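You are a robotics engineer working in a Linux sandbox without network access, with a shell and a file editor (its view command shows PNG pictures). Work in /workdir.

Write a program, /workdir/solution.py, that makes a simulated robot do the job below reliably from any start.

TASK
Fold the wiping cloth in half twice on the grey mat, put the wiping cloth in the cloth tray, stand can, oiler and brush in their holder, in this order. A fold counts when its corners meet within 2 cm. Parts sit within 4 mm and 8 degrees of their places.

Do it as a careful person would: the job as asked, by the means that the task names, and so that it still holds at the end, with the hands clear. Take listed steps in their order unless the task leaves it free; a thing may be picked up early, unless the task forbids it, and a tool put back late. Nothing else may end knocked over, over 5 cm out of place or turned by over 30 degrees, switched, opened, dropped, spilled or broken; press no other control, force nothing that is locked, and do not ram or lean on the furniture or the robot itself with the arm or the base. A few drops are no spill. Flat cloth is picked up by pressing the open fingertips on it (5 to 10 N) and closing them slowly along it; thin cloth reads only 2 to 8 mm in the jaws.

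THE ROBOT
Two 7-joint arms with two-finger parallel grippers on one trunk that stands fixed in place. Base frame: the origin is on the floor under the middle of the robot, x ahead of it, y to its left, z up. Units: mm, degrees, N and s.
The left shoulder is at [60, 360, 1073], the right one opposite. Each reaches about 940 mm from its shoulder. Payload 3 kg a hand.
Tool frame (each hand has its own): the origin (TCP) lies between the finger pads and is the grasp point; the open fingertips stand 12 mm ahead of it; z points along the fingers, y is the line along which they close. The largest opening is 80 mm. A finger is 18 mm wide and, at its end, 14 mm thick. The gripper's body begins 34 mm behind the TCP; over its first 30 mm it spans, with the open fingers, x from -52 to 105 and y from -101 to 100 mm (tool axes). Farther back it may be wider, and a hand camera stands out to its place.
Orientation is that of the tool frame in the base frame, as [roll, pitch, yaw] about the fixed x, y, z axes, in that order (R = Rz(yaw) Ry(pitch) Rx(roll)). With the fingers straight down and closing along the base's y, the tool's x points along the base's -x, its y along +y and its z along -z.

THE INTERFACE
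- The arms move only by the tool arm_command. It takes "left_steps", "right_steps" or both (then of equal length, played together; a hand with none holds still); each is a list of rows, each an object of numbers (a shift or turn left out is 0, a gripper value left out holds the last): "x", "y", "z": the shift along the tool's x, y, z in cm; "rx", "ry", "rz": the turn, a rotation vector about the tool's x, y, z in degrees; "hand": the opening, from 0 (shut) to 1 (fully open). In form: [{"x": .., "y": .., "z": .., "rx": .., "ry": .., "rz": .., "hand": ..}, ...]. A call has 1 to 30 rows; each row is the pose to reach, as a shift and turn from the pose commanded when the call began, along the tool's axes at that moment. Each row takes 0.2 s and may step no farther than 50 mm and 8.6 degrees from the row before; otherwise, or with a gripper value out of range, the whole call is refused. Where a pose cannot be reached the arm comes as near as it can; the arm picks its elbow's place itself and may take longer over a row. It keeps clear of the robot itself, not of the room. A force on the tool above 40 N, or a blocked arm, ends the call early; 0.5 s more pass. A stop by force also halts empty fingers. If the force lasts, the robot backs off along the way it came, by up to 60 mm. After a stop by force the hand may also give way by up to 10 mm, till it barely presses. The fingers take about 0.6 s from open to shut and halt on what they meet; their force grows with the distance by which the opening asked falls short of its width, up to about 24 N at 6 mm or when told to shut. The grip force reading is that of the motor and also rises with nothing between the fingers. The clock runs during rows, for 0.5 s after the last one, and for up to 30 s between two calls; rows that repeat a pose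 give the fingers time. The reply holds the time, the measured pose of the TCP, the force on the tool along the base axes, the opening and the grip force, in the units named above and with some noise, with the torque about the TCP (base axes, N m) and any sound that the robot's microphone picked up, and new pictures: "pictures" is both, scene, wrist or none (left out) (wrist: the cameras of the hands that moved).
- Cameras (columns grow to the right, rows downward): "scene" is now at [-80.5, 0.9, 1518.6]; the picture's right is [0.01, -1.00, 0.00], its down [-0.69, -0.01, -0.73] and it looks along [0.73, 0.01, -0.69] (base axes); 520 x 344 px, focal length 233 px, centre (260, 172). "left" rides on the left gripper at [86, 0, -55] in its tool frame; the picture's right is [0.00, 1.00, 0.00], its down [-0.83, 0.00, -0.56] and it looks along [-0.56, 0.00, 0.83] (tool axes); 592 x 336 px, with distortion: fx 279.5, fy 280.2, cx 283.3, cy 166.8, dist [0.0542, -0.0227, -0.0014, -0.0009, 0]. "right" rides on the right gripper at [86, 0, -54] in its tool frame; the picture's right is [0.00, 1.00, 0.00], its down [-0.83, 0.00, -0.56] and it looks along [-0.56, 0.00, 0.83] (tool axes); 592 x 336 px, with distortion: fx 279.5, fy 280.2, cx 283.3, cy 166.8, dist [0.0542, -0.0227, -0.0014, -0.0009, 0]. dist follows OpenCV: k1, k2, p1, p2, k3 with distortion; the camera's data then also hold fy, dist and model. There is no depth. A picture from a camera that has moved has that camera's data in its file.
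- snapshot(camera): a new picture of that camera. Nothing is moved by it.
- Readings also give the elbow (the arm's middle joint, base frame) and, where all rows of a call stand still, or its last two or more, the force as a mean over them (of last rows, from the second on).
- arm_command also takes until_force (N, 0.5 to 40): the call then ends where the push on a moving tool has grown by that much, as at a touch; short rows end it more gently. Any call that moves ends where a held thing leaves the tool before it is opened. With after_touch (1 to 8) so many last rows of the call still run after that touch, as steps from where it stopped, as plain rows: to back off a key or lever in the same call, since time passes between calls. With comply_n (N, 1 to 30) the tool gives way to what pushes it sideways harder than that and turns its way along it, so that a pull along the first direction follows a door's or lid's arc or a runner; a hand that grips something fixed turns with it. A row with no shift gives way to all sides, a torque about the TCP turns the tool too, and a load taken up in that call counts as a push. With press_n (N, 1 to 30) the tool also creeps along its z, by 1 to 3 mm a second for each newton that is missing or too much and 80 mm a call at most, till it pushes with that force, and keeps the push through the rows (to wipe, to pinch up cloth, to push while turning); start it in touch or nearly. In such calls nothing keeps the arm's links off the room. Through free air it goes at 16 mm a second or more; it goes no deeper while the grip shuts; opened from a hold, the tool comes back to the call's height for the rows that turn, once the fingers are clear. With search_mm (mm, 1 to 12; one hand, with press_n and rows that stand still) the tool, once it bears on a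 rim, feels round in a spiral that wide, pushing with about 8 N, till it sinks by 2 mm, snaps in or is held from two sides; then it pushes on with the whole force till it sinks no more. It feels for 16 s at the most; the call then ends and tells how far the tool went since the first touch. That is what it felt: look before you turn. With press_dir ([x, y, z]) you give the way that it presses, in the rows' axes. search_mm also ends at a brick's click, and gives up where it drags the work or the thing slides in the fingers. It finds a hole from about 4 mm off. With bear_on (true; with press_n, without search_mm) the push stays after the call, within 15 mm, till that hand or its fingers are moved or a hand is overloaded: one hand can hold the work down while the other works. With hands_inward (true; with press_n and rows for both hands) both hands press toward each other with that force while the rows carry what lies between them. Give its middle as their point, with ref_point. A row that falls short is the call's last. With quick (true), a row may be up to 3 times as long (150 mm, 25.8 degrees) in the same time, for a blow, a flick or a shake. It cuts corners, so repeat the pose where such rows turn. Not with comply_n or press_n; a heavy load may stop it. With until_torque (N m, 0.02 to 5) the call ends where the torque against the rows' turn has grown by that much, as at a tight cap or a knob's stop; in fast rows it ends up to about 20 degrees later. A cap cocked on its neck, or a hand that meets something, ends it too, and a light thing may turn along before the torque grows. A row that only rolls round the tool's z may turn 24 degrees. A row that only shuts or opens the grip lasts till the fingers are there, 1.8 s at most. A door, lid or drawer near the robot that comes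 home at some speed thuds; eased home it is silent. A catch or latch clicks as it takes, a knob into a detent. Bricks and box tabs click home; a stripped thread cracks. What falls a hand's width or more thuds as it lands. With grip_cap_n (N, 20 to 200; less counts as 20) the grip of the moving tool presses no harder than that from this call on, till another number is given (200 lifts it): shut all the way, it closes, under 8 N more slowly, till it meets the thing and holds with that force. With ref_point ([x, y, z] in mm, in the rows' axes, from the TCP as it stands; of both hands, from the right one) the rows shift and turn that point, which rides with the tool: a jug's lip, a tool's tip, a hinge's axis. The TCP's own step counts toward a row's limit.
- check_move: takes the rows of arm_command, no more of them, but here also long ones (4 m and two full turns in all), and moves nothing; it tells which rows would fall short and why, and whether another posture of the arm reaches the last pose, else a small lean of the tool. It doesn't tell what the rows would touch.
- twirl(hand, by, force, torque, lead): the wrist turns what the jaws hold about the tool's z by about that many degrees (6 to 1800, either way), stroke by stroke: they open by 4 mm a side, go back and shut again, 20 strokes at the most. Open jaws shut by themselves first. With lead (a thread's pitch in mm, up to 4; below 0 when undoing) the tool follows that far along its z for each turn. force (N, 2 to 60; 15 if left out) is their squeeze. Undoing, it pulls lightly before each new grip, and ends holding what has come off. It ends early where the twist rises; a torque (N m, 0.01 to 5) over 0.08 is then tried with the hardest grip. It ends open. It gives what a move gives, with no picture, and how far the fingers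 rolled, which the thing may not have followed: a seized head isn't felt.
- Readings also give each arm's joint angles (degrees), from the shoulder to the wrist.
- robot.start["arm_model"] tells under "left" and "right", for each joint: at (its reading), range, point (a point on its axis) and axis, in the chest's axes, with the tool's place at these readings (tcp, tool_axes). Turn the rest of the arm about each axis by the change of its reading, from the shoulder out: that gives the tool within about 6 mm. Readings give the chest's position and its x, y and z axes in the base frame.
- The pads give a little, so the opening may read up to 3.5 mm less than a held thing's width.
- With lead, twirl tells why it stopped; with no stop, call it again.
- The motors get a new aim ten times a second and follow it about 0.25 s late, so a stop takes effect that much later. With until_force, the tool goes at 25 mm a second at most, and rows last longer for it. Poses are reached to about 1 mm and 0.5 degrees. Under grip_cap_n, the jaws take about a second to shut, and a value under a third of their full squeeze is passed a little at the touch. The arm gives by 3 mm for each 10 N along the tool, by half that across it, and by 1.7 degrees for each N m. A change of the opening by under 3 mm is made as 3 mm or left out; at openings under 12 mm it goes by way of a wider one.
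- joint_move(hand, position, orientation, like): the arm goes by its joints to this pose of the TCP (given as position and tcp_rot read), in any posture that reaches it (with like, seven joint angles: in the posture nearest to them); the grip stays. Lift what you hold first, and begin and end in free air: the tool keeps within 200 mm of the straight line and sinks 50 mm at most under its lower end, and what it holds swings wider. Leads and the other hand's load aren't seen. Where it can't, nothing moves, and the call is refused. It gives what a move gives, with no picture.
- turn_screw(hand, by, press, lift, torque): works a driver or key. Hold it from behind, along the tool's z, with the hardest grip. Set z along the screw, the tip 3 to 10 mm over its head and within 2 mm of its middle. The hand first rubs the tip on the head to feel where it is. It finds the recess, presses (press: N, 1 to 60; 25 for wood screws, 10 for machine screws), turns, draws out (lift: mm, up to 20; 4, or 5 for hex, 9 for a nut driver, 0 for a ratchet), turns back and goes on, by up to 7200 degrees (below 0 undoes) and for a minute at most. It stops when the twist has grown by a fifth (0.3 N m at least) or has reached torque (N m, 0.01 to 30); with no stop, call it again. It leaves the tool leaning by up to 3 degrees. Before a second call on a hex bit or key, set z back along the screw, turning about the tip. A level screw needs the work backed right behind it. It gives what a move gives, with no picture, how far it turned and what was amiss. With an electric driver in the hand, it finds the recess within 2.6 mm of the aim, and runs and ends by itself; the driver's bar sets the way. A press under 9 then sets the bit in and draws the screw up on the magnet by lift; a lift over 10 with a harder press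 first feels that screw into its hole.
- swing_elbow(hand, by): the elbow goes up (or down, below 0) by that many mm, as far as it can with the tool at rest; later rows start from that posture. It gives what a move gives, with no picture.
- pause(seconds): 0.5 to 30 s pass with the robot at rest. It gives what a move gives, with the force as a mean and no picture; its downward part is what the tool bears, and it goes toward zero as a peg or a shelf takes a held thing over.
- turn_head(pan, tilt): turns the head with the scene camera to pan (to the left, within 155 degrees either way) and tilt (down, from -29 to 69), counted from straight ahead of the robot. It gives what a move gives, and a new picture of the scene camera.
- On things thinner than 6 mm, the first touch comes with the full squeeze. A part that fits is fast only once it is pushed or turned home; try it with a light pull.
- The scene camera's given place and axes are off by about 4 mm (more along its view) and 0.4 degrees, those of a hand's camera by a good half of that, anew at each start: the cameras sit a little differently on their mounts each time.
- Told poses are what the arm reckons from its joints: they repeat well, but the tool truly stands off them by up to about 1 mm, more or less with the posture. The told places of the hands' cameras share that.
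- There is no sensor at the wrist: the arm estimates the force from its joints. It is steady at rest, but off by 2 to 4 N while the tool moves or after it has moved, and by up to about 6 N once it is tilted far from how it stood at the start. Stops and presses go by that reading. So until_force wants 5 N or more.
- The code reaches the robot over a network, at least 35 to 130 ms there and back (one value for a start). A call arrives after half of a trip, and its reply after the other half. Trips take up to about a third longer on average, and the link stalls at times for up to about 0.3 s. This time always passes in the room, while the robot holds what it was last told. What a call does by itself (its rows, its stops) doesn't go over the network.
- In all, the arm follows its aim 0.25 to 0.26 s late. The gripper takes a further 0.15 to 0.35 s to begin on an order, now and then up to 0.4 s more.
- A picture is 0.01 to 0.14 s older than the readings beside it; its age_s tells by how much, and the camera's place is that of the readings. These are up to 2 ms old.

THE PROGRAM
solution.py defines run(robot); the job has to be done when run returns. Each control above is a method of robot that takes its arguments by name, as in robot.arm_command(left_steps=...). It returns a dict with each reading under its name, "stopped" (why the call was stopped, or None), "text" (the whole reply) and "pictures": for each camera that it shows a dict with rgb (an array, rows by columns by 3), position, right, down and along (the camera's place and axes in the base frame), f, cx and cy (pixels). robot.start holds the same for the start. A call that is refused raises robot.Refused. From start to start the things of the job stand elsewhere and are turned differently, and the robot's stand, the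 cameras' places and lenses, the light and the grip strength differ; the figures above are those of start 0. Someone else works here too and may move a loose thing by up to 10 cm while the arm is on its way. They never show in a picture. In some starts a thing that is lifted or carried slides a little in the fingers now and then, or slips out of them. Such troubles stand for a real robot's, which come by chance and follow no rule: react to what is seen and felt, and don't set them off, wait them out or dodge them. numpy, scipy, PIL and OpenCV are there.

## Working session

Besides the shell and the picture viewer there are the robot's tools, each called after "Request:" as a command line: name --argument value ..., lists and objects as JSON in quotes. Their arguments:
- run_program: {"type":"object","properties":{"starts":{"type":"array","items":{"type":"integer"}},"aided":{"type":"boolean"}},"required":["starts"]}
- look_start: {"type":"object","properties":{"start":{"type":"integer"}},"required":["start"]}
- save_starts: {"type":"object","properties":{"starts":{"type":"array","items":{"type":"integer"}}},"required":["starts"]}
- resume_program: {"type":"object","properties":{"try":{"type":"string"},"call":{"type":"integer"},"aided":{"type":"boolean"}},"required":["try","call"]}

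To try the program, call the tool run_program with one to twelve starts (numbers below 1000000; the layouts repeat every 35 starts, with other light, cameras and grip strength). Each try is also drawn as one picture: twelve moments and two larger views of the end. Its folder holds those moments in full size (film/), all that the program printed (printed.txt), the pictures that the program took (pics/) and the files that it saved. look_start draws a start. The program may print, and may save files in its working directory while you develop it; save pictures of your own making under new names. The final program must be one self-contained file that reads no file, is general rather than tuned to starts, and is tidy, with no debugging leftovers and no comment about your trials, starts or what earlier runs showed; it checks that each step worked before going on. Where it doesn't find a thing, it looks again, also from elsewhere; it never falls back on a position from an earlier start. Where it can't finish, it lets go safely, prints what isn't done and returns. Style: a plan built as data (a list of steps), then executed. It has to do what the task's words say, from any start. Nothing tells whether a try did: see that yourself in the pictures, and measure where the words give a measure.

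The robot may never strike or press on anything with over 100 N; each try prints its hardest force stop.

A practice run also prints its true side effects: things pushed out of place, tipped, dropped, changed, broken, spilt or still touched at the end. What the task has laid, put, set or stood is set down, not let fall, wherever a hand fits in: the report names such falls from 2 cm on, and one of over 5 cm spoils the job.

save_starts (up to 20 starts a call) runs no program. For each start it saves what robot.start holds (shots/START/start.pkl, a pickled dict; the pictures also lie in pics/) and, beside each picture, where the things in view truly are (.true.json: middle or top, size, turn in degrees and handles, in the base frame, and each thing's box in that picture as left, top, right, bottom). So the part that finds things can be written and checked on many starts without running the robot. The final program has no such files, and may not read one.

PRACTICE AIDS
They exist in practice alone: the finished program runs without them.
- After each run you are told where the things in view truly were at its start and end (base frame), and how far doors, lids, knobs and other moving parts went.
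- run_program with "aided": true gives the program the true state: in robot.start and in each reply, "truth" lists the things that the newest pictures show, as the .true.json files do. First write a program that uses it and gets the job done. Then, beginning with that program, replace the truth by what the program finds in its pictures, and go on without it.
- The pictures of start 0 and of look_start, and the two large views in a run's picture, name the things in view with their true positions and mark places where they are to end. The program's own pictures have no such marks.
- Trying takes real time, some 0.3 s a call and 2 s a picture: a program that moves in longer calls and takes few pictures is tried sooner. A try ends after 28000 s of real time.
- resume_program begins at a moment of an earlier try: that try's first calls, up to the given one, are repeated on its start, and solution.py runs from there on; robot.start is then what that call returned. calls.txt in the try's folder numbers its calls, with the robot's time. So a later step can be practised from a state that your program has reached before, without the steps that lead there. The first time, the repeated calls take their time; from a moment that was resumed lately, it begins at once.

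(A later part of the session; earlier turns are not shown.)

```bash
cd /workdir; cat src/f_cloth.py
```

```text
# ---------------------------------------------------------------- steps: the cloth

OVERHANG = {2: 19.0, 4: 23.0}  # how far so many layers of cloth stand out over an edge without drooping much
LANE = 94.0      # how far left of the mat's right side the cloth's middle lies while it overhangs
SLIDING_FORCE = 8.0  # N
SLANT = 52.0     # of the fingers from upright when they take an overhang
WRIST_OVER = {"left": (-45, 9, 70, 145, -145, 31, 65),  # joint angles for that
              "right": (17, 35, 25, 124, -130, 40, 62)}


class Cloth(Patch):
    """The cloth's outline from above. Its corners run near left, near right, far right, far left."""

    def __init__(self, corners):
        near_left, near_right, far_right, far_left = self.corners = corners
        ahead = (far_left + far_right - near_left - near_right) / 2
        across = (near_left + far_left - near_right - far_right) / 2
        super().__init__(corners.mean(0), heading(ahead + (across[1], -across[0])), vec(norm(ahead), norm(across)))


def fit_corners(views, corners, z):
    """Lays the corners on the cloth's edges next to them. Returns them and the share of edge seen."""
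    ways = [at_height(unit(np.roll(corners, k, axis=0) - corners), 0) for k in (1, -1)]

    def edges(v, _):
        return {"blue": np.hstack([line(c + 8 * along, c + 45 * along, -inward, 10) for a, b in (ways, ways[::-1])
                                   for c, along, inward in zip(at_height(v.reshape(4, 2), z), a, b)])}

    values, share = fit_outline(views, edges, corners.ravel(), np.full(8, 20.0), (8, 4, 3))
    return values.reshape(4, 2), share


def see_cloth(job, view, centre, z):
    """The cloth in a view, if any, and whether all of it shows."""
    grid = floor_grid(centre, 380, 1)
    plan = view.sample(view.mask("blue"), at_height(grid, z))
    on_bench = np.maximum(job.mat.margin(grid), job.tray.margin(grid)) > -50
    contours, _ = cv2.findContours(((plan > 0.5) & on_bench).astype(np.uint8), cv2.RETR_EXTERNAL, cv2.CHAIN_APPROX_NONE)
    contour = max(contours, key=cv2.contourArea, default=None)
    if contour is None or cv2.contourArea(contour) < 4000:
        return None, False
    border = contour[:, 0, 1], contour[:, 0, 0]
    whole = not cv2.dilate(np.isnan(plan).astype(np.uint8), np.ones((13, 13)))[border].any()
    points = grid[border]
    angle = (cv2.minAreaRect(points.astype(np.float32))[2] - job.mat.angle + 45) % 90 - 45 + job.mat.angle
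    corners = np.array([points[(points @ towards(angle + a)).argmax()] for a in (135, -135, -45, 45)])
    return Cloth(fit_corners([view], corners, z)[0] if whole else corners), whole


def find_cloth(job, centre, hand="left", height=3):
    """Looks for the cloth round a point, then farther round, until all of it is in view."""
    for yaw, distance in ((0, 500), (0, 560), (-60 * SIDE[hand], 600), (30 * SIDE[hand], 650)):
        view = job.look(hand, at_height(centre, job.z), job.mat.angle + yaw, -15, distance)
        cloth, whole = see_cloth(job, view, centre, job.z + height)
        if whole:
            job.cloth = cloth
            return cloth
        centre = cloth.centre if cloth else job.mat.centre
    raise Failed("cannot find the cloth")


def cloth_unmoved(job, hands):
    """Checks the cloth's place in new pictures from where the hands are. Returns its corners, or None."""
    corners, share = fit_corners([job.picture(h) for h in hands], job.cloth.corners, job.z + 3)
    return corners if share > 0.5 and norm(corners - job.cloth.corners).max() < 10 else None


def check_fold(job, centre, size):
    job.park("right")
    if abs(find_cloth(job, centre, height=5).size - size).max() > 20:
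        raise Failed("the corners do not meet")


def press(job, hands, force):
    for hand in hands:
        if job.arms.touch(hand, raised(job.arms.aim[hand], -28), 4) is None:
            raise Failed("the fingertips meet nothing to press on")
    job.arms.jaws(hands, [None] * 4, press_n=force)


def slide_cloth(job, hold, way):
    """Presses the open left fingertips on the cloth, hold ahead of its middle, and slides it.
    way: (ahead, left, turn) for its middle, counted from the bench's front edge."""
    arms, front = job.arms, job.front
    goal = front.spot(*way[-1][:2])
    job.park("right")
    cloth = job.cloth or find_cloth(job, job.mat.centre)
    for _ in range(4):
        job.travel({"left": pose(cloth.spot(hold, 0), job.z + 28, cloth.angle)}, FULL_OPENING, rest=1)
        press(job, ["left"], SLIDING_FORCE)
        path = [pose(front.spot(ahead, left) + hold * towards(front.angle + turn), arms.aim["left"][2],
                     front.angle + turn) for ahead, left, turn in way]
        arms.move({"left": path}, step=10, turn=5, press_n=SLIDING_FORCE)
        arms.lift(["left"], 45)
        cloth = find_cloth(job, goal)
        if way[-1][2] and cloth.size[0] < cloth.size[1]:
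            continue  # the strip still lies crosswise
        if norm(cloth.centre - goal) < 20 and abs(cloth.angle - front.angle) < 8:
            return
        way = [(*way[-1][:2], 0)]
    raise Failed("the cloth does not follow the fingertips")


def middle_grips(job, inset, height):
    """The hands' poses over the ends of the cloth's middle line, the jaws closing across that line."""
    ends = dict(zip(HANDS, (job.cloth.corners[:2] + job.cloth.corners[:1:-1]) / 2))
    across = unit(ends["left"] - ends["right"])
    angle = heading(across) - 90
    return {h: pose(ends[h] - SIDE[h] * inset * across - towards(angle), job.z + height, angle - 90 * SIDE[h])
            for h in HANDS}


def pinch_middle(job):
    """Pinches the flat cloth up at both ends of its middle line. False where it has moved or a hand misses it."""
    arms = job.arms
    job.travel(middle_grips(job, -16, 115), 40, rest=2)
    corners = cloth_unmoved(job, HANDS)
    if corners is None:
        return False
    job.cloth = Cloth(corners)
    over, down = middle_grips(job, 14, 50), middle_grips(job, 14, 24)
    arms.move({h: [over[h], down[h]] for h in HANDS}, rest=1)
    press(job, HANDS, 7)
    arms.jaws(HANDS, np.linspace(40, 11, 9)[1:], press_n=7)
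    arms.jaws(HANDS, [2.5, 2.5])
    return all(arms.grip_force(h) > 1.5 or arms.opening(h) > 2.9 for h in HANDS)


def let_go(job, hands, opening, *shifts):
    job.arms.jaws(hands, [opening] * 3)
    job.arms.move({h: [shifted(job.arms.aim[h], by) for by in shifts] for h in hands}, step=8)


def fold_by_middle(job, ahead, left):
    """Lifts the cloth by its middle line, so that the halves hang together, and draws it back over
    the bench's edge onto the mat until the fold is at (ahead, left)."""
    arms, front = job.arms, job.front
    for _ in range(4):
        if pinch_middle(job):
            break
        let_go(job, HANDS, 30, 60 * UP)
        job.park("right")
        find_cloth(job, job.cloth.centre)
    else:
        raise Failed("cannot pinch up the cloth")
    size = job.cloth.size * (0.5, 1)
    span = norm((arms.aim["left"] - arms.aim["right"])[:2]) + 0.5

    def both(*points):
        return {h: [pose(front.spot(x, left + SIDE[h] * span / 2), job.z + height, front.angle - 90 * SIDE[h])
                    for x, height in points] for h in HANDS}

    arms.lift(HANDS, 70, step=15)
    hanging = size[0] + 36
    arms.move(both((front.local(job.cloth.centre)[0], hanging), (-34, hanging), (-34, size[0] / 2)), step=20, rest=2)
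    arms.move(both((31, 50), (ahead - 50, 34), (ahead, 25)), step=12)
    let_go(job, HANDS, 30, at_height(5 * towards(front.angle), 60))
    check_fold(job, front.spot(ahead - size[0] / 2 + 15, left), size)


def slanted(job, frame, hand, ahead, left, height, slant, splay=0):
    """The pose with the fingertips at that point of a frame, the camera outward, and the fingers
    slanting ahead so that one pad lies over the other."""
    turns = [frame.angle - 90 * SIDE[hand], SIDE[hand] * slant, -splay]
    yaw, pitch, roll = Rotation.from_euler("ZXY", turns, degrees=True).as_euler("ZYX", degrees=True)
    p = pose(frame.spot(ahead, left), job.z + height, yaw, -pitch, roll)
    return shifted(p, -TIP * tool_axes(p)[:, 2])


def overhang(job, length):
    """How far the cloth stands out over the bench's edge; told by its far end, since the near one droops."""
    return length - job.front.local(job.cloth.corners[2:])[:, 0].mean()


def shut_on_overhang(job, lefts, splays):
    """Brings the lower pads up under the overhang and shuts the upper ones on them.
    False where the cloth has moved or a hand misses it."""
    arms = job.arms

    def lower_pads_at(*points):
        return {h: [slanted(job, job.front, h, x + wide / 2 * towards(SLANT)[0], lefts[h],
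                            height + wide / 2 * towards(SLANT)[1], SLANT, splays[h]) for x, height, wide in points]
                for h in lefts}

    entry = lower_pads_at((-45, HIGH, 0))
    for hand in lefts:
        arms.swing(hand, entry[hand][0], WRIST_OVER[hand])
    if cloth_unmoved(job, lefts) is not None:
        arms.move(lower_pads_at((-57, 180, 56), (-57, -24, 56)), 56, step=25)
        arms.move(lower_pads_at((-4, -24, 56), (-4, -2, 56)), step=6, rest=1)
        widths = np.linspace(56, 4, 12)
        arms.command(lower_pads_at(*[(-3, 3, wide) for wide in [*widths, 4, 4]]), [*widths[1:], 0, 0, 0])
        if all(arms.opening(h) > 1.5 for h in lefts):
            return True
        arms.jaws(lefts, [14] * 3)
        arms.move(lower_pads_at((-45, 30, 0), (-45, HIGH, 0)), step=15)
    return False


def take_near_end(job, length, layers, places, splays):
    """Lets the cloth's near end stand out over the bench's edge and takes all its layers by their faces.
    places gives, for each hand, how far to the left of the end's middle."""
    for _ in range(5):
        if abs(overhang(job, length) - OVERHANG[layers]) > 5 or abs(job.cloth.angle - job.front.angle) > 3:
            slide_cloth(job, -length / 10, [(length / 2 - OVERHANG[layers], LANE, 0)])
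            continue
        if "left" not in places:
            job.park("left")
        middle = job.front.local(job.cloth.corners[:2])[:, 1].mean()
        if shut_on_overhang(job, {h: middle + place for h, place in places.items()}, splays):
            return middle
        job.park(*places)
        find_cloth(job, job.cloth.centre)
    raise Failed("cannot take the cloth by its end")


def fold_by_end(job):
    """Takes the near end of the strip in both hands and lays it on the far end."""
    front, length = job.front, 2 * job.cloth.size[1] - 3
    places, splays = {h: SIDE[h] * (job.cloth.size[1] / 2 - 13) for h in HANDS}, {"left": 2, "right": 8}
    middle = take_near_end(job, length, 2, places, splays)
    flap = overhang(job, length) + 14
    far = front.local(job.cloth.corners[2:]).mean(0)
    turn = towards(job.cloth.angle - front.angle + 90)
    bow = ((0.08, 38, 50), (0.3, 68, 42), (0.57, 75, 33), (0.83, 52, 25), (1, 16, 20))
    paths = {}
    for hand, place in places.items():
        start, end = vec(0, middle + place), far + place * turn - (flap, 0)
        paths[hand] = [slanted(job, front, hand, *(start + share * (end - start)), height, slant, splays[hand])
                       for share, height, slant in bow]
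    job.arms.move(paths, step=13, turn=3, rest=1)
    ahead = towards(front.angle)
    let_go(job, HANDS, 16, at_height(8 * ahead, 4), at_height(13 * ahead, 50))
    check_fold(job, job.cloth.spot(length / 4, 0), (length / 2, job.cloth.size[1]))


def follow_tray(job, before):
    """Shifts the tray's place by as much as the head's camera sees it moved from its rough place before."""
    now = rough_place(job, job.scene(0, 45), "tray", 0.6)
    if before and now and norm(now.centre - before.centre) > 18:
        job.tray.centre = job.tray.centre + now.centre - before.centre
        job.tray.angle += now.angle - before.angle


def put_in_tray(job):
    """Takes the folded cloth by its fold, carries it hanging from upright fingers, and draws it
    over the holder and the near rim into the tray, which keeps its layers flat and taut."""
    def carry(frame, left, *way):
        """way: (ahead, height, slant) for the fingertips."""
        poses = [slanted(job, frame, "right", ahead, left, height, slant) for ahead, height, slant in way]
        job.arms.move({"right": poses}, step=13, turn=4, rest=1)

    job.park(*HANDS)
    seen = rough_place(job, job.scene(0, 45), "tray", 0.6)
    measure_tray(job)
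    length = job.cloth.size[0]
    middle = take_near_end(job, length, 4, {"right": 0}, {"right": 0})
    carry(job.front, middle, (0, 35, 40), (30, 80, 5), (60, length - 15, 0), (50, length + 40, 0))
    follow_tray(job, seen)
    run_up = job.tray.local(job.holder.centre)[0] - 64
    carry(job.tray, 1, (run_up, length + 40, 0), (run_up, length - 6, 0))
    carry(job.tray, 1, (run_up + 50, length - 20, 0), (-120, 90, 2), (-40, 52, 8), (length / 2 - 36, 22, 19))
    ahead = towards(job.tray.angle)
    let_go(job, ["right"], 16, at_height(8 * ahead, 6), at_height(12 * ahead, 50))
    job.park("right")
    check_tray(job)


def check_tray(job):
    if job.tray.margin(find_cloth(job, job.tray.centre, "right", 12).corners).min() < 0:
        raise Failed("the cloth is not wholly in the tray")
```

```bash
cd /workdir; cat dev/e38.py; echo ------; cat src/b_arms.py
```

```text
def run(robot):
    robot=Spy(robot); job=Job(robot); a=job.arms
    def shot():
        robot.snapshot(camera='right'); t=robot.things['wiping cloth']; say(a.where('right')[:3],t['centre'],t['top_z'],vec(*t['own_corners'][0]))
    a.jaws(['right'],[16]*3)
    p=a.aim['right'].copy()
    a.move({'right':shifted(p,vec(10,0,6))},30,step=4,rest=2); shot()
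    a.move({'right':shifted(p,vec(16,0,56))},step=8); shot()
    a.lift(['right'],80); shot(); robot.save()
------

# ---------------------------------------------------------------- moving the arms

def in_steps(goals, step, turn):
    """The poses after the first, with more put between so that no step is too long."""
    result = []
    for a, b in zip(goals, goals[1:]):
        count = max(norm((b - a)[:, :3]).max() / step, abs(b - a)[:, 3:].sum(-1).max() / turn)
        result.extend(np.linspace(a, b, max(1, int(np.ceil(count - 0.04))) + 1)[1:])
    return result


class Arms:
    """Moves the hands along straight lines between poses and keeps the newest readings."""

    def __init__(self, robot):
        self.robot = robot
        self.readings = dict(robot.start)
        self.tool_width = None  # of the tool that the right hand carries
        self.aim = {h: pose((0, 0), 0) for h in HANDS}  # the pose that each hand was last told
        self.aim = {h: self.where(h) for h in HANDS}
        chest = vec(*robot.start["chest position"])
        self.shoulder = {h: chest + robot.start["arm_model"][h]["point"][0] for h in HANDS}

    def where(self, hand):
        rotation = Rotation.from_euler("xyz", self.readings[hand + "_tcp_rot"], degrees=True).as_matrix()
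        yaw, pitch, roll = Rotation.from_matrix(rotation @ FINGERS_DOWN).as_euler("ZYX", degrees=True)
        yaw += 360 * round((self.aim[hand][3] - yaw) / 360)
        return vec(*self.readings[hand + "_position"], yaw, -pitch, roll)

    def opening(self, hand):
        return self.readings[hand + "_opening"]

    def grip_force(self, hand):
        return self.readings[hand + "_grasp_force"]

    def holds(self, hand):
        return self.grip_force(hand) > 2.5 and self.opening(hand) > 1.5

    def wrist(self, hand, p):
        """Where the forearm ends for a pose of the hand."""
        along = tool_axes(p)[:, 2]
        arm = p[:3] - 210 * along - self.shoulder[hand]
        return self.shoulder[hand] + arm - 88 * unit(arm - (arm @ along) * along)

    def reaches(self, hand, p):
        """Whether the wrist is within the arm's length and its last joint within its range."""
        arm = self.wrist(hand, p) - self.shoulder[hand]
        return norm(arm) < 702 and -105 < (heading(arm) - p[3]) * SIDE[hand] < 190

    def can_pass(self, hand, poses):
        """Asks the robot whether the arm gets through the poses from its present posture."""
        goals = in_steps([p[None] for p in (self.aim[hand], *poses)], 60, 15)
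        picked = np.linspace(0, len(goals) - 1, min(len(goals), 30)).astype(int)
        rows = [self.row(hand, goals[i][0], None) for i in picked]
        return "fall short" not in self.robot.check_move(**{hand + "_steps": rows})["text"]

    def row(self, hand, goal, opening):
        inverse = tool_axes(self.aim[hand]).T
        shift = inverse @ (goal[:3] - self.aim[hand][:3]) / 10
        turn = Rotation.from_matrix(inverse @ tool_axes(goal)).as_rotvec(degrees=True)
        row = dict(zip(("x", "y", "z", "rx", "ry", "rz"), map(float, [*shift, *turn])))
        if opening is not None:
            row["hand"] = float(np.clip(opening / FULL_OPENING, 0, 1))
        return row

    def command(self, goals, openings, **options):
        """One arm_command. Returns how many rows ran and why it stopped, or None."""
        reply = self.robot.arm_command(**{h + "_steps": [self.row(h, *row) for row in zip(poses, openings)]
                                          for h, poses in goals.items()}, **options)
        self.readings.update(reply)
        stop, short = reply["stopped"], "out of reach" in reply["text"]
        at_row = re.search(r"row (\d+)", reply["text"] if short else stop or "")
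        done = int(np.clip(int(at_row.group(1)), 1, len(openings))) if at_row else len(openings)
        for hand, poses in goals.items():
            self.aim[hand] = poses[done - 1].copy()
            miss = self.where(hand) - self.aim[hand]
            self.aim[hand] += miss * (1 if stop or short or options or norm(miss[:3]) > 2 else 0.3)
        if self.tool_width and (self.opening("right") < self.tool_width - 5 or "left the tool" in (stop or "")):
            raise Slipped("it slipped out of the fingers")
        if short:
            raise OutOfReach("a pose is out of the arm's reach")
        return done, stop

    def move(self, paths, opening=None, step=40.0, turn=7.5, rest=0, **options):
        """Takes each hand through its poses, all in step. Returns True where a guarded move
        (until_force) ended at a touch; any other stop by force fails."""
        hands = list(paths)
        goals = np.stack([np.atleast_2d(paths[h]) for h in hands], axis=1)
        goals = [*goals, *[goals[-1]] * rest]
        while goals:
            goals = in_steps([np.array([self.aim[h] for h in hands]), *goals], step, turn)
            size = int(np.ceil(len(goals) / np.ceil(len(goals) / 30)))
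            done, stop = self.command(dict(zip(hands, np.stack(goals[:size], axis=1))), [opening] * size, **options)
            goals = goals[done:]
            if stop and "left the tool" not in stop:
                if "until_force" in options:
                    return True
                raise Failed(f"the arm was stopped ({stop})")
        return False

    def lift(self, hands, by, **options):
        return self.move({h: raised(self.aim[h], by) for h in hands}, **options)

    def touch(self, hand, goal, step):
        """Moves a hand toward goal until it meets something, and returns its pose there, or None.
        As the force reading drifts, a touch counts only where a further push gains no ground."""
        met = None
        while self.move({hand: goal}, step=step, until_force=5):
            if met is not None and norm((self.where(hand) - met)[:3]) < 2.5:
                return met
            met = self.where(hand)
        return None

    def swing(self, hand, goal, posture):
        """Takes a hand through free air by its joints, to end with them as near to posture as may be.
        Where no way is found, it tries again from nearer the goal."""
        turn = Rotation.from_matrix(tool_axes(goal)).as_euler("xyz", degrees=True).tolist()
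        for _ in range(6):
            try:
                reply = self.robot.joint_move(hand=hand, position=goal[:3].tolist(), orientation=turn,
                                              like=list(posture))
            except self.robot.Refused:
                self.move({hand: shifted(self.aim[hand], (goal - self.aim[hand])[:3] / 4 + 15 * UP)})
                continue
            self.readings.update(reply)
            self.aim[hand] = goal.copy()
            if not reply["stopped"] and norm(self.where(hand)[:3] - goal[:3]) < 4:
                return
            self.aim[hand] = self.where(hand)
            if reply["stopped"]:
                break
        raise Failed("the arm finds no way to its next posture")

    def jaws(self, hands, openings, **options):
        """Runs the jaws through the openings with the hands at rest."""
        openings = list(openings)
        while openings:
            done, stop = self.command({h: [self.aim[h]] * len(openings) for h in hands}, openings, **options)
            openings = openings[done:] if stop and "left the tool" in stop else []
```

```bash
cd /workdir; cat src/a_base.py src/h_plan.py; cat src/g_stand.py
```

```text
"""Fold the wiping cloth twice, put it in its tray, stand can, oiler and brush in their holder.

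Lengths are in mm, angles in degrees, places in the robot's base frame.
"""
import itertools
import re
from contextlib import suppress
from dataclasses import dataclass, replace

import cv2
import numpy as np
from scipy.ndimage import gaussian_filter1d, map_coordinates
from scipy.optimize import least_squares
from scipy.spatial.transform import Rotation

HANDS = ("left", "right")
SIDE = {"left": 1, "right": -1}
UP = np.array([0.0, 0.0, 1.0])
FINGERS_DOWN = np.diag([-1.0, 1.0, -1.0])
FULL_OPENING = 80.0
FINGER_WIDTH = 18.0
TIP = 12.0  # the fingertips stand this far ahead of the TCP


class Failed(Exception):
    """A step did not work."""


class OutOfReach(Failed):
    """An arm fell short of a pose."""


class Slipped(Failed):
    """A carried tool has left the fingers, or no longer sits well in them."""


# ---------------------------------------------------------------- geometry

def vec(*values):
    return np.array(values, float)


def norm(v):
    return np.linalg.norm(v, axis=-1)


def unit(v):
    return v / norm(v)[..., None]


def heading(v):
    return np.degrees(np.arctan2(v[1], v[0]))


def towards(angle):
    return vec(np.cos(np.radians(angle)), np.sin(np.radians(angle)))


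def at_height(xy, z):
    xy = np.asarray(xy, float)[..., :2]
    return np.concatenate([xy, np.broadcast_to(z, xy.shape[:-1])[..., None]], axis=-1)


def pose(xy, z, yaw=0.0, lean=0.0, roll=0.0):
    """A hand pose. At yaw 0 the hand's camera is on the robot's side and the jaws close along y;
    lean tips the hand toward its camera, roll swings the fingertips to its left."""
    return vec(xy[0], xy[1], z, yaw, lean, roll)


def tool_axes(p):
    return Rotation.from_euler("ZYX", [p[3], -p[4], p[5]], degrees=True).as_matrix() @ FINGERS_DOWN


def shifted(p, by):
    return p + np.r_[by, np.zeros(6 - len(by))]


def raised(p, by):
    return shifted(p, by * UP)


# ---------------------------------------------------------------- the plan

def check_all(job):
    """A last look at the cloth and the tools."""
    check_tray(job)
    for tool in not_in_holder(job, TOOLS):
        stand_in_holder(job, tool)


def withdraw(job):
    """Sets down whatever the hands still hold and takes them away."""
    job.arms.tool_width = None
    holding = [h for h in HANDS if job.arms.holds(h)]
    if holding:
        job.set_down(holding)
    job.park(*HANDS)


PLAN = [
    ("survey the bench", survey_bench),
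    ("measure the mat", measure_mat),
    ("measure the holder", measure_holder),
    ("feel the bench's front edge", feel_front_edge),
    ("square the cloth to the mat", slide_cloth, -97, [(163, 175, 0)]),
    ("fold the cloth in half", fold_by_middle, 176, 175),
    ("turn the cloth for the second fold", slide_cloth, 0,
     [(151, 175, 15), (162, 165, 75), (162, 135, 90), (129, LANE, 90)]),
    ("fold the cloth in half again", fold_by_end),
    ("put the cloth in the tray", put_in_tray),
    *[(f"stand the {tool.name} in the holder", stand_in_holder, tool) for tool in TOOLS],
    ("check the result", check_all),
]


def run(robot):
    job = Job(robot)
    for number, (name, step, *details) in enumerate(PLAN):
        try:
            step(job, *details)
        except (Failed, robot.Refused, ValueError) as trouble:
            print(f"Could not {name}: {trouble}.")
            print("Not done: " + "; ".join(rest[0] for rest in PLAN[number:]) + ".")
            break
    else:
        print("The cloth is folded and in its tray; can, oiler and brush stand in the holder.")
    try:
        withdraw(job)
    except (Failed, robot.Refused) as trouble:
        print(f"Could not take the hands away: {trouble}.")

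# ---------------------------------------------------------------- steps: the tools

def obstacles(job, tool):
    others = [t.surface(*place) for t, place in job.places.items() if t is not tool]
    return np.vstack([job.tray.rim(job.z + TRAY_HEIGHT + 2), job.holder.block(job.z + HOLDER_HEIGHT), *others])


def upright(axis):
    return axis[2] > np.cos(np.radians(6))


def in_its_hole(job, tool, foot, axis):
    return axis[2] > np.cos(np.radians(8)) and norm(foot - job.holes[tool] + HOLE_DEPTH * UP) < 8


def glance(job, tool, pan):
    """Where on the bench the head's camera sees most of the tool's colour; failing that, by the tray."""
    job.park("right")
    view, middle = job.scene(pan, 48), job.tray.spot(-80, -100)
    spots = floor_grid(middle, 400, 5).reshape(-1, 2)
    spots = at_height(spots[job.front.local(spots)[:, 0] > 0], job.z + 35)
    seen = np.nan_to_num(view.sample(cv2.blur(view.mask(tool.colour), (3, 3)), spots))
    return spots[(seen - norm(spots[:, :2] - middle) / 4000).argmax()]


def find_tools(job, wanted):
    """Looks over the loose tools from three sides until each of the wanted ones is seen."""
    missing = list(wanted)
    for attempt in range(6):
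        known = attempt == 0 and all(t in job.places for t in missing)
        spots = [job.places[t][0] if known else glance(job, t, -20 + 15 * (attempt % 2)) for t in missing[:1]]
        spots += [job.places[t][0] for t in missing[1:] if t in job.places]
        target = at_height(np.mean(spots, axis=0), job.z + 45)
        turn, lean = ((0, 12), (25, 0), (-25, 20))[attempt % 3]
        views = [job.look("right", target, yaw + turn, lean, 360) for yaw in (70, 0, -65)]
        region = np.vstack([at_height(floor_grid(target, 260, 6).reshape(-1, 2), job.z + h) for h in range(8, 130, 7)])
        for tool in list(missing):
            fit = search_tool(tool, views, region)
            if fit is None:
                continue
            foot, axis, share = fit
            if upright(axis) and max(job.holder.margin(foot), job.tray.margin(foot)) < 0:
                on_bench = fit_tool(tool, views, at_height(foot, job.z), UP, (20, 20, 0.1, 0.01), (4, 2))
                fit = on_bench if on_bench[2] > share - 0.17 else fit
                job.homes.setdefault(tool, fit[0])
            job.places[tool] = fit[:2]
            missing.remove(tool)
        if not missing:
            return
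    if wanted[0] in missing:
        raise Failed(f"cannot find the {wanted[0].name}")


def still_there(job, tool):
    """Checks the tool's place in a new picture from where the hand is, and refines it."""
    view = job.picture("right")
    foot, axis = job.places[tool]
    new_foot, new_axis, share = fit_tool(tool, [view], foot, axis, (5, 5, 0.05, 0.01), (6, 3, 1.5))
    if share < 0.45 or norm(new_foot - foot) > 5:
        return False
    job.places[tool] = new_foot, new_axis
    return True


def wide_opening(tool):
    return 2 * tool.radius(tool.grip - 3) + 20


def low_opening(tool, height):
    return 2 * tool.radius(np.arange(height - 12, height + 13)).max() + 12


def grip_point(job, tool):
    foot, axis = job.places[tool]
    return foot + tool.grip * axis


def choose_grip(job, tool):
    """The reachable grip on a standing tool that leaves the most room round the hand."""
    point, points = grip_point(job, tool), obstacles(job, tool)
    grips = [pose(point, point[2], yaw, lean) for yaw in range(-90, 181, 15) for lean in (10, 20, 30)]
    grips = [p for p in grips if job.arms.reaches("right", p) and job.arms.reaches("right", raised(p, 140))]
    best = max(grips, default=None,
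               key=lambda p: min(room(p, wide_opening(tool), points), 18) - abs(p[3] - 30) / 40 - abs(p[4] - 20) / 4)
    if best is None or room(best, wide_opening(tool), points) < 2:
        raise Failed(f"no room to grip the {tool.name}")
    return best


def close_on(job, width):
    arms, wide = job.arms, job.arms.opening("right")
    arms.jaws(["right"], [*np.arange(wide - 4, width - 6, -4), 0, 0, 0])
    if not width - 6 < arms.opening("right") < wide - 4:
        arms.jaws(["right"], [wide] * 3)
        return False
    arms.tool_width = arms.opening("right")
    return True


def release(job, tool):
    arms = job.arms
    arms.tool_width = None
    held = arms.opening("right")
    arms.jaws(["right"], [held + 3.5, held + 3.5, held + 7, held + 11, held + 15, held + 15])
    arms.lift(["right"], tool.length - tool.grip + 40, step=12)


def pick_up(job, tool):
    """Grips the standing tool. False where it has moved meanwhile or the jaws miss it."""
    arms, grip = job.arms, choose_grip(job, tool)

    def over_it(height):
        return pose(grip_point(job, tool), grip[2] + height, *grip[3:])

    job.travel({"right": over_it(tool.length - tool.grip + 25)}, wide_opening(tool), rest=2)
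    if not still_there(job, tool) or arms.move({"right": over_it(3)}, step=10, until_force=8):
        return False
    arms.move({"right": over_it(0)}, rest=2)
    if not still_there(job, tool):
        return False
    arms.move({"right": over_it(0)})
    return close_on(job, 2 * tool.radius(tool.grip - 3))


class Hold:
    """How a tool sits in the right hand. It is steered by knots: (the point for its foot, the hand's yaw,
    how far the tool is tipped over in that direction), kept in the form of a pose."""

    def __init__(self, job, tool, hand, place, opening):
        self.job, self.tool, self.opening = job, tool, opening
        self.set(hand, *place)

    def set(self, hand, foot, axis):
        self.foot, self.axis = np.array([foot - hand[:3], axis]) @ tool_axes(hand) * (1, 0, 1)  # the jaws centre it
        self.lean = np.degrees(np.arctan2(-self.axis[0], -self.axis[2]))  # of the hand, with the tool upright

    def check(self):
        """Takes in what a new picture shows of the tool in the fingers. It must not have slid far or sit askew."""
        hand = self.job.arms.where("right")
        foot, axis = hand[:3] + tool_axes(hand) @ self.foot, tool_axes(hand) @ self.axis
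        view = self.job.picture("right")
        fits = [fit_tool(self.tool, [view], foot - slide * axis, axis, (1, 1, 10, 3), (8, 4, 1.5)) for slide in (0, 10)]
        foot, axis, share = max(fits, key=lambda fit: fit[2])
        if share > 0.5:
            self.set(hand, foot, axis)
            if -self.foot @ self.axis > self.tool.grip + 8 or abs(axis @ tool_axes(hand)[:, 1]) > 0.04:
                raise Slipped("it has slid in the fingers")

    def pose(self, knot):
        p = pose((0, 0), 0, knot[3], self.lean - knot[4])
        return shifted(p, knot[:3] - tool_axes(p) @ self.foot)

    def clearance(self, knot, points):
        """How far the tool, the hand and the wrist keep from the points and from what is under these."""
        p, heights = self.pose(knot), np.linspace(0, self.tool.length, 10)[:, None]
        core, radii = knot[:3] + heights * (tool_axes(p) @ self.axis), self.tool.radius(heights)
        beside = points[:, 2] > core[:, 2:] - radii * abs(towards(knot[4])[1]) - 4
        gaps = norm(points[:, :2] - core[:, None, :2]) - radii
        return min(gaps[beside].min(initial=99), room(p, self.opening, points),
                   norm(points - self.job.arms.wrist("right", p)).min() - 75)


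def knot_at(foot, yaw, tipped=0.0):
    return pose(foot, foot[2], yaw, tipped)


def between(knots, step):
    return [k[0] for k in in_steps([k[None] for k in knots], step, step)]


def choose_route(job, hold, start, yaw):
    """Knots that keep a standing tool as low over the bare bench as there is room for,
    take it up at a bare spot by the holder's free end, and along the holder to over its hole."""
    tool, hole = hold.tool, job.holes[hold.tool]
    points = obstacles(job, tool)
    beside, beyond = TAB_SIZE[0] / 2 + tool.radius(0) + 7, -HOLDER_SIZE[1] / 2 - tool.radius(0)
    gates = [job.holder.spot(ahead, beyond - gap) for ahead, gap in ((0, TAB_SIZE[1] + 8), (beside, 16), (-beside, 16))]
    end_yaw = max(range(-60, 151, 15), key=lambda a: -abs(a - yaw) / 30 + min(
        room(hold.pose(knot_at(hole - HOLE_DEPTH * UP, a)), wide_opening(tool), points), 14))

    def rate(route):
        """Its least clearance, and its merit."""
        knots = between(route, 12)
        least = min(hold.clearance(knot, points) for knot in knots)
        over_tray = sum(job.tray.margin(knot) > -tool.radius(0) for knot in knots)
        return least, 10 * min(least, 14) - len(knots) - 2 * over_tray - norm(route[-2][:2] - gates[0]) / 6

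    def routes(z):
        for gate, turn, aside in itertools.product(gates, (0, -50, 50), (0, -20, 20, -45, 45)):
            out = aside * towards(heading(gate - start[:2]) + 90)
            vias = [pose(start[:2] + share * (gate - start[:2]) + out, z, yaw + turn) for share in (0.2, 0.7)]
            if all(job.arms.reaches("right", hold.pose(knot)) for knot in vias):
                yield [pose(start, z, yaw), *vias, pose(gate, z, (yaw + turn + end_yaw) / 2),
                       *[pose(point, max(z, hole[2] + 10), end_yaw) for point in (gate, hole)]]

    for height in (10, 25, 48, 140):
        rated = [(rate(route), route) for route in routes(max(job.z + height, start[2] + 10))]
        (least, _), route = max(rated, key=lambda r: r[0][1], default=((0, 0), None))
        if least > 6:
            return route
    raise Failed(f"no free way for the {tool.name}")


def insert(job, hold, yaw):
    """Lowers the held tool into its hole until it stands on the bottom. Where its foot meets the rim, it is
    lifted and tried a little aside: mostly along the jaws, since these centre it across."""
    arms, hole = job.arms, job.holes[hold.tool]
    shifts = sorted(((1.5 * (i + j / 2), 1.3 * j) for i in range(-4, 5) for j in range(-2, 3)),
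                    key=lambda shift: np.hypot(shift[0], 1.7 * shift[1]))
    arms.move({"right": hold.pose(knot_at(hole + 7 * UP, yaw))}, step=15, rest=2)
    hold.check()
    for along, across in shifts[:19]:
        mouth = hold.pose(shifted(knot_at(hole, yaw), along * towards(yaw) + across * towards(yaw + 90)))
        arms.move({"right": raised(mouth, 4)}, rest=1)
        if not arms.move({"right": raised(mouth, -6)}, step=2, until_force=5):
            arms.move({"right": raised(mouth, -HOLE_DEPTH - 8)}, step=3, until_force=6)
        if 3 < mouth[2] - arms.where("right")[2] < HOLE_DEPTH - 3:
            down = [float(c) for c in -UP @ tool_axes(mouth)]
            arms.jaws(["right"], [None] * 3, press_n=8, press_dir=down, search_mm=2)
        if mouth[2] - arms.where("right")[2] > HOLE_DEPTH - 12:
            return
        arms.move({"right": pose(arms.aim["right"], mouth[2] + 5, *mouth[3:])}, step=10, rest=1)
        hold.check()
    raise Slipped("it does not go in as it is held")


def carry_to_hole(job, tool):
    arms, hand = job.arms, job.arms.where("right")
    hold = Hold(job, tool, hand, job.places[tool], wide_opening(tool) - 18)
    route = choose_route(job, hold, job.places[tool][0], hand[3])
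    arms.move({"right": [hold.pose(knot) for knot in route[:-1]]}, step=11, turn=6, rest=2)
    hold.check()
    gate = hold.pose(route[-2])
    try:
        arms.move({"right": [gate, hold.pose(route[-1])]}, step=13)
        insert(job, hold, route[-1][3])
    except Slipped:
        arms.tool_width = None
        if arms.holds("right"):
            arms.move({"right": [pose(p, gate[2] + 14, *p[3:]) for p in (arms.aim["right"], gate)]}, step=13)
        raise
    release(job, tool)
    job.places[tool] = job.holes[tool] - HOLE_DEPTH * UP, UP


# ---------------------------------------------------------------- steps: a tool that has fallen over

def low_grips(job, tool, foot, axis):
    """The grips across a fallen tool that the hand has room for, as (hold, knot), those with most room first."""
    points, own, grips = obstacles(job, tool), tool.surface(foot, axis), []
    floor, heights = max(job.z, own[:, 2].min()), (tool.grip, *tool.length * vec(0.53, 0.38, 0.18))
    for height, half_turns, lean in itertools.product(heights, (-1, 0, 1), range(-50, 51, 5)):
        point, opening = foot + height * axis, low_opening(tool, height)
        p = pose(point, point[2], heading(axis) + 180 * half_turns, lean)
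        if not (job.arms.reaches("right", p) and job.arms.reaches("right", raised(p, CLEAR))):
            continue
        p = raised(p, max(0, floor + 2 - lowest(p, finger_boxes(opening))))
        if lowest(p, HAND_BOXES) > floor + 4 and room(p, None, own) > 2:
            free = min(room(raised(p, up), opening, points) for up in (0, 30, 60))
            if free > 2 and norm(points - job.arms.wrist("right", p)).min() > 75:
                hold = Hold(job, tool, p, (foot, axis), opening)
                merit = min(free, 8) - abs(lean) / 30 - abs(height - 0.7 * tool.length) / 20
                grips.append((merit, (hold, knot_at(foot, p[3], hold.lean - lean))))
    return [grip for _, grip in sorted(grips, key=lambda grip: -grip[0])]


def bench_spots(job, near):
    """Points of the bench beside the tray and on the mat where a tool may be put.
    The first lie between the given point and where the tools stood."""
    homes = np.array(list(job.homes.values()))
    lefts = [*(job.front.local(homes)[:, 1].min() + vec(-12, 12, 40, 70)), 90, 130]
    spots = [at_height(job.front.spot(ahead, left), job.z) for ahead in range(60, 330, 35) for left in lefts]
    return sorted((spot for spot in spots if job.tray.margin(spot) < -25 and job.holder.margin(spot) < -42),
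                  key=lambda spot: norm(spot - near) + norm(spot - homes.mean(0)))


def free_way(job, hold, start, end, rise, points):
    """The hand's poses from one knot to another with the tool so much higher, if they are free and in reach."""
    def free(knot, least):
        return job.arms.reaches("right", hold.pose(knot)) and hold.clearance(knot, points) > least

    if free(end, 8):
        knots = between([raised(start, rise), raised(end, rise + 4)], 15)
        if all(free(knot, 3) for knot in knots):
            return [hold.pose(knot) for knot in (start, raised(start, rise), *knots, end)]
    return None


def ways_up(job, tool, place, rises=(6, 45)):
    """Ways to tip a fallen tool up onto its foot, as (hold, poses), the lowest first."""
    points, spots = obstacles(job, tool), bench_spots(job, place[0])[:16]
    grips = [(hold, start) for hold, start in low_grips(job, tool, *place)
             if abs(hold.lean) < 52 and lowest(hold.pose(np.zeros(6)), HAND_BOXES) > 8]
    for rise, (hold, start), turn, spot in itertools.product(rises, grips[:6], (0, 35, -35, 70, -70), spots):
        way = free_way(job, hold, start, knot_at(spot, start[3] + turn), rise, points)
        if way:
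            yield hold, way


def ways_round(job, tool, place):
    """Ways to lay a fallen tool down anew, so that it can then be tipped up."""
    points, spots = obstacles(job, tool), bench_spots(job, place[0])
    grips = [(hold, start) for hold, start in low_grips(job, tool, *place) if abs(abs(hold.lean) - 90) < 45]
    for rise, spot, angle in itertools.product((6, 45, 140), spots, (-80, 120, -55, -105, 90, 150)):
        if Patch(spot[:2], angle, (tool.length, 2 * tool.radius(0))).margin(points).max() > -12:
            continue
        axis = at_height(towards(angle), 0)
        foot = spot - tool.length / 2 * axis + tool.radius(0) * UP
        for hold, start in grips[:16]:
            tipped = 90 * np.sign(start[4])
            end = knot_at(foot, (angle + tipped + 50) % 360 - 140, tipped)
            way = free_way(job, hold, start, end, rise, points)
            if way:
                if any(ways_up(job, tool, (foot, axis), [6])):
                    yield hold, way
                break


def draw_out(job, tool):
    """Presses the shut fingertips on a tool that lies hemmed in, and draws it along its length
    until the jaws fit round it."""
    arms, (foot, axis) = job.arms, job.places[tool]
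    points = obstacles(job, tool)
    for distance, sign in itertools.product(range(20, 221, 20), (1, -1)):
        way = sign * at_height(unit(axis[:2]), 0)
        shift, middle = (distance + 15) * way, foot + tool.length / 2 * axis
        swept = Patch((middle + shift / 2)[:2], heading(way), (tool.length + distance + 15, 2 * tool.radius(0)))
        goal = middle + shift
        on_bench = job.front.local(goal)[0] > 30 and norm(goal - bench_spots(job, goal)).min() < 45
        if on_bench and swept.margin(points).max() < 6 and low_grips(job, tool, foot + distance * way, axis):
            touches = [pose(point, point[2] + tool.radius(0) + TIP, heading(way) + turn)
                       for point in (foot + 20 * axis, foot + 50 * axis) for turn in range(-270, 271, 90)]
            for path in (np.linspace(p, shifted(p, shift), 8) for p in touches):
                if all(arms.reaches("right", p) and room(p, 1, points) > 2 for p in path):
                    job.travel({"right": raised(path[0], 12)}, 0)
                    press(job, ["right"], 4)
                    arms.move({"right": shifted(arms.aim["right"], shift)}, step=8, press_n=4)
                    arms.lift(["right"], 40)
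                    job.places[tool] = foot + shift, axis
                    return
    raise Failed(f"cannot get at the {tool.name} where it lies")


def right_tool(job, tool):
    """One move toward having a fallen tool stand again: tips it up, else lays it down handier, else draws it out."""
    arms, place = job.arms, job.places[tool]
    job.park("right")
    ways = (itertools.islice(search(job, tool, place), 0, 60, 6) for search in (ways_up, ways_round))
    for hold, way in itertools.chain.from_iterable(ways):
        if arms.can_pass("right", [raised(way[0], CLEAR), *way]):
            break
    else:
        return draw_out(job, tool)
    job.travel({"right": raised(way[0], 45)}, hold.opening)
    arms.move({"right": way[0]}, step=4, until_force=8)
    if close_on(job, hold.opening - 12):
        arms.move({"right": way[1:-1]}, step=16, turn=5)
        arms.move({"right": raised(way[-1], -10)}, step=3, until_force=5)
        job.places[tool] = way[-1][:3] + tool_axes(way[-1]) @ hold.foot, UP
        release(job, tool)
        arms.lift(["right"], 40)


def after_slip(job, tool):
    """Sets down what may still hang in the fingers, and takes the hand up and off it."""
    arms = job.arms
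    arms.tool_width = None
    if arms.holds("right"):
        job.set_down(["right"])
    arms.jaws(["right"], [wide_opening(tool)] * 2)
    arms.lift(["right"], 60, step=12)
    job.places[tool] = at_height(arms.where("right"), job.z), UP


def not_in_holder(job, tools):
    """Those of the tools that new pictures do not show standing in their holes."""
    middle = at_height(job.holder.centre, job.z + 70)
    views = [job.look("right", middle, job.holder.angle + yaw, 20, 280) for yaw in (25, -25)]
    missing = []
    for tool in tools:
        *place, share = fit_tool(tool.sunk(HOLE_DEPTH), views, job.holes[tool] - HOLE_DEPTH * UP, UP, (5, 5, 10, 5))
        if share < 0.55 or not in_its_hole(job, tool, *place):
            missing.append(tool)
    return missing


def stand_in_holder(job, tool):
    for _ in range(20):
        job.park("right")
        find_tools(job, TOOLS[TOOLS.index(tool):])
        if in_its_hole(job, tool, *job.places[tool]):
            return
        try:
            if not upright(job.places[tool][1]):
                right_tool(job, tool)
            elif pick_up(job, tool):
                carry_to_hole(job, tool)
        except Slipped:
            after_slip(job, tool)
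        if job.holder.margin(job.places[tool][0]) > 0 and not not_in_holder(job, [tool]):
            job.places[tool] = job.holes[tool] - HOLE_DEPTH * UP, UP
            return
    raise Failed(f"the {tool.name} keeps getting away")
```

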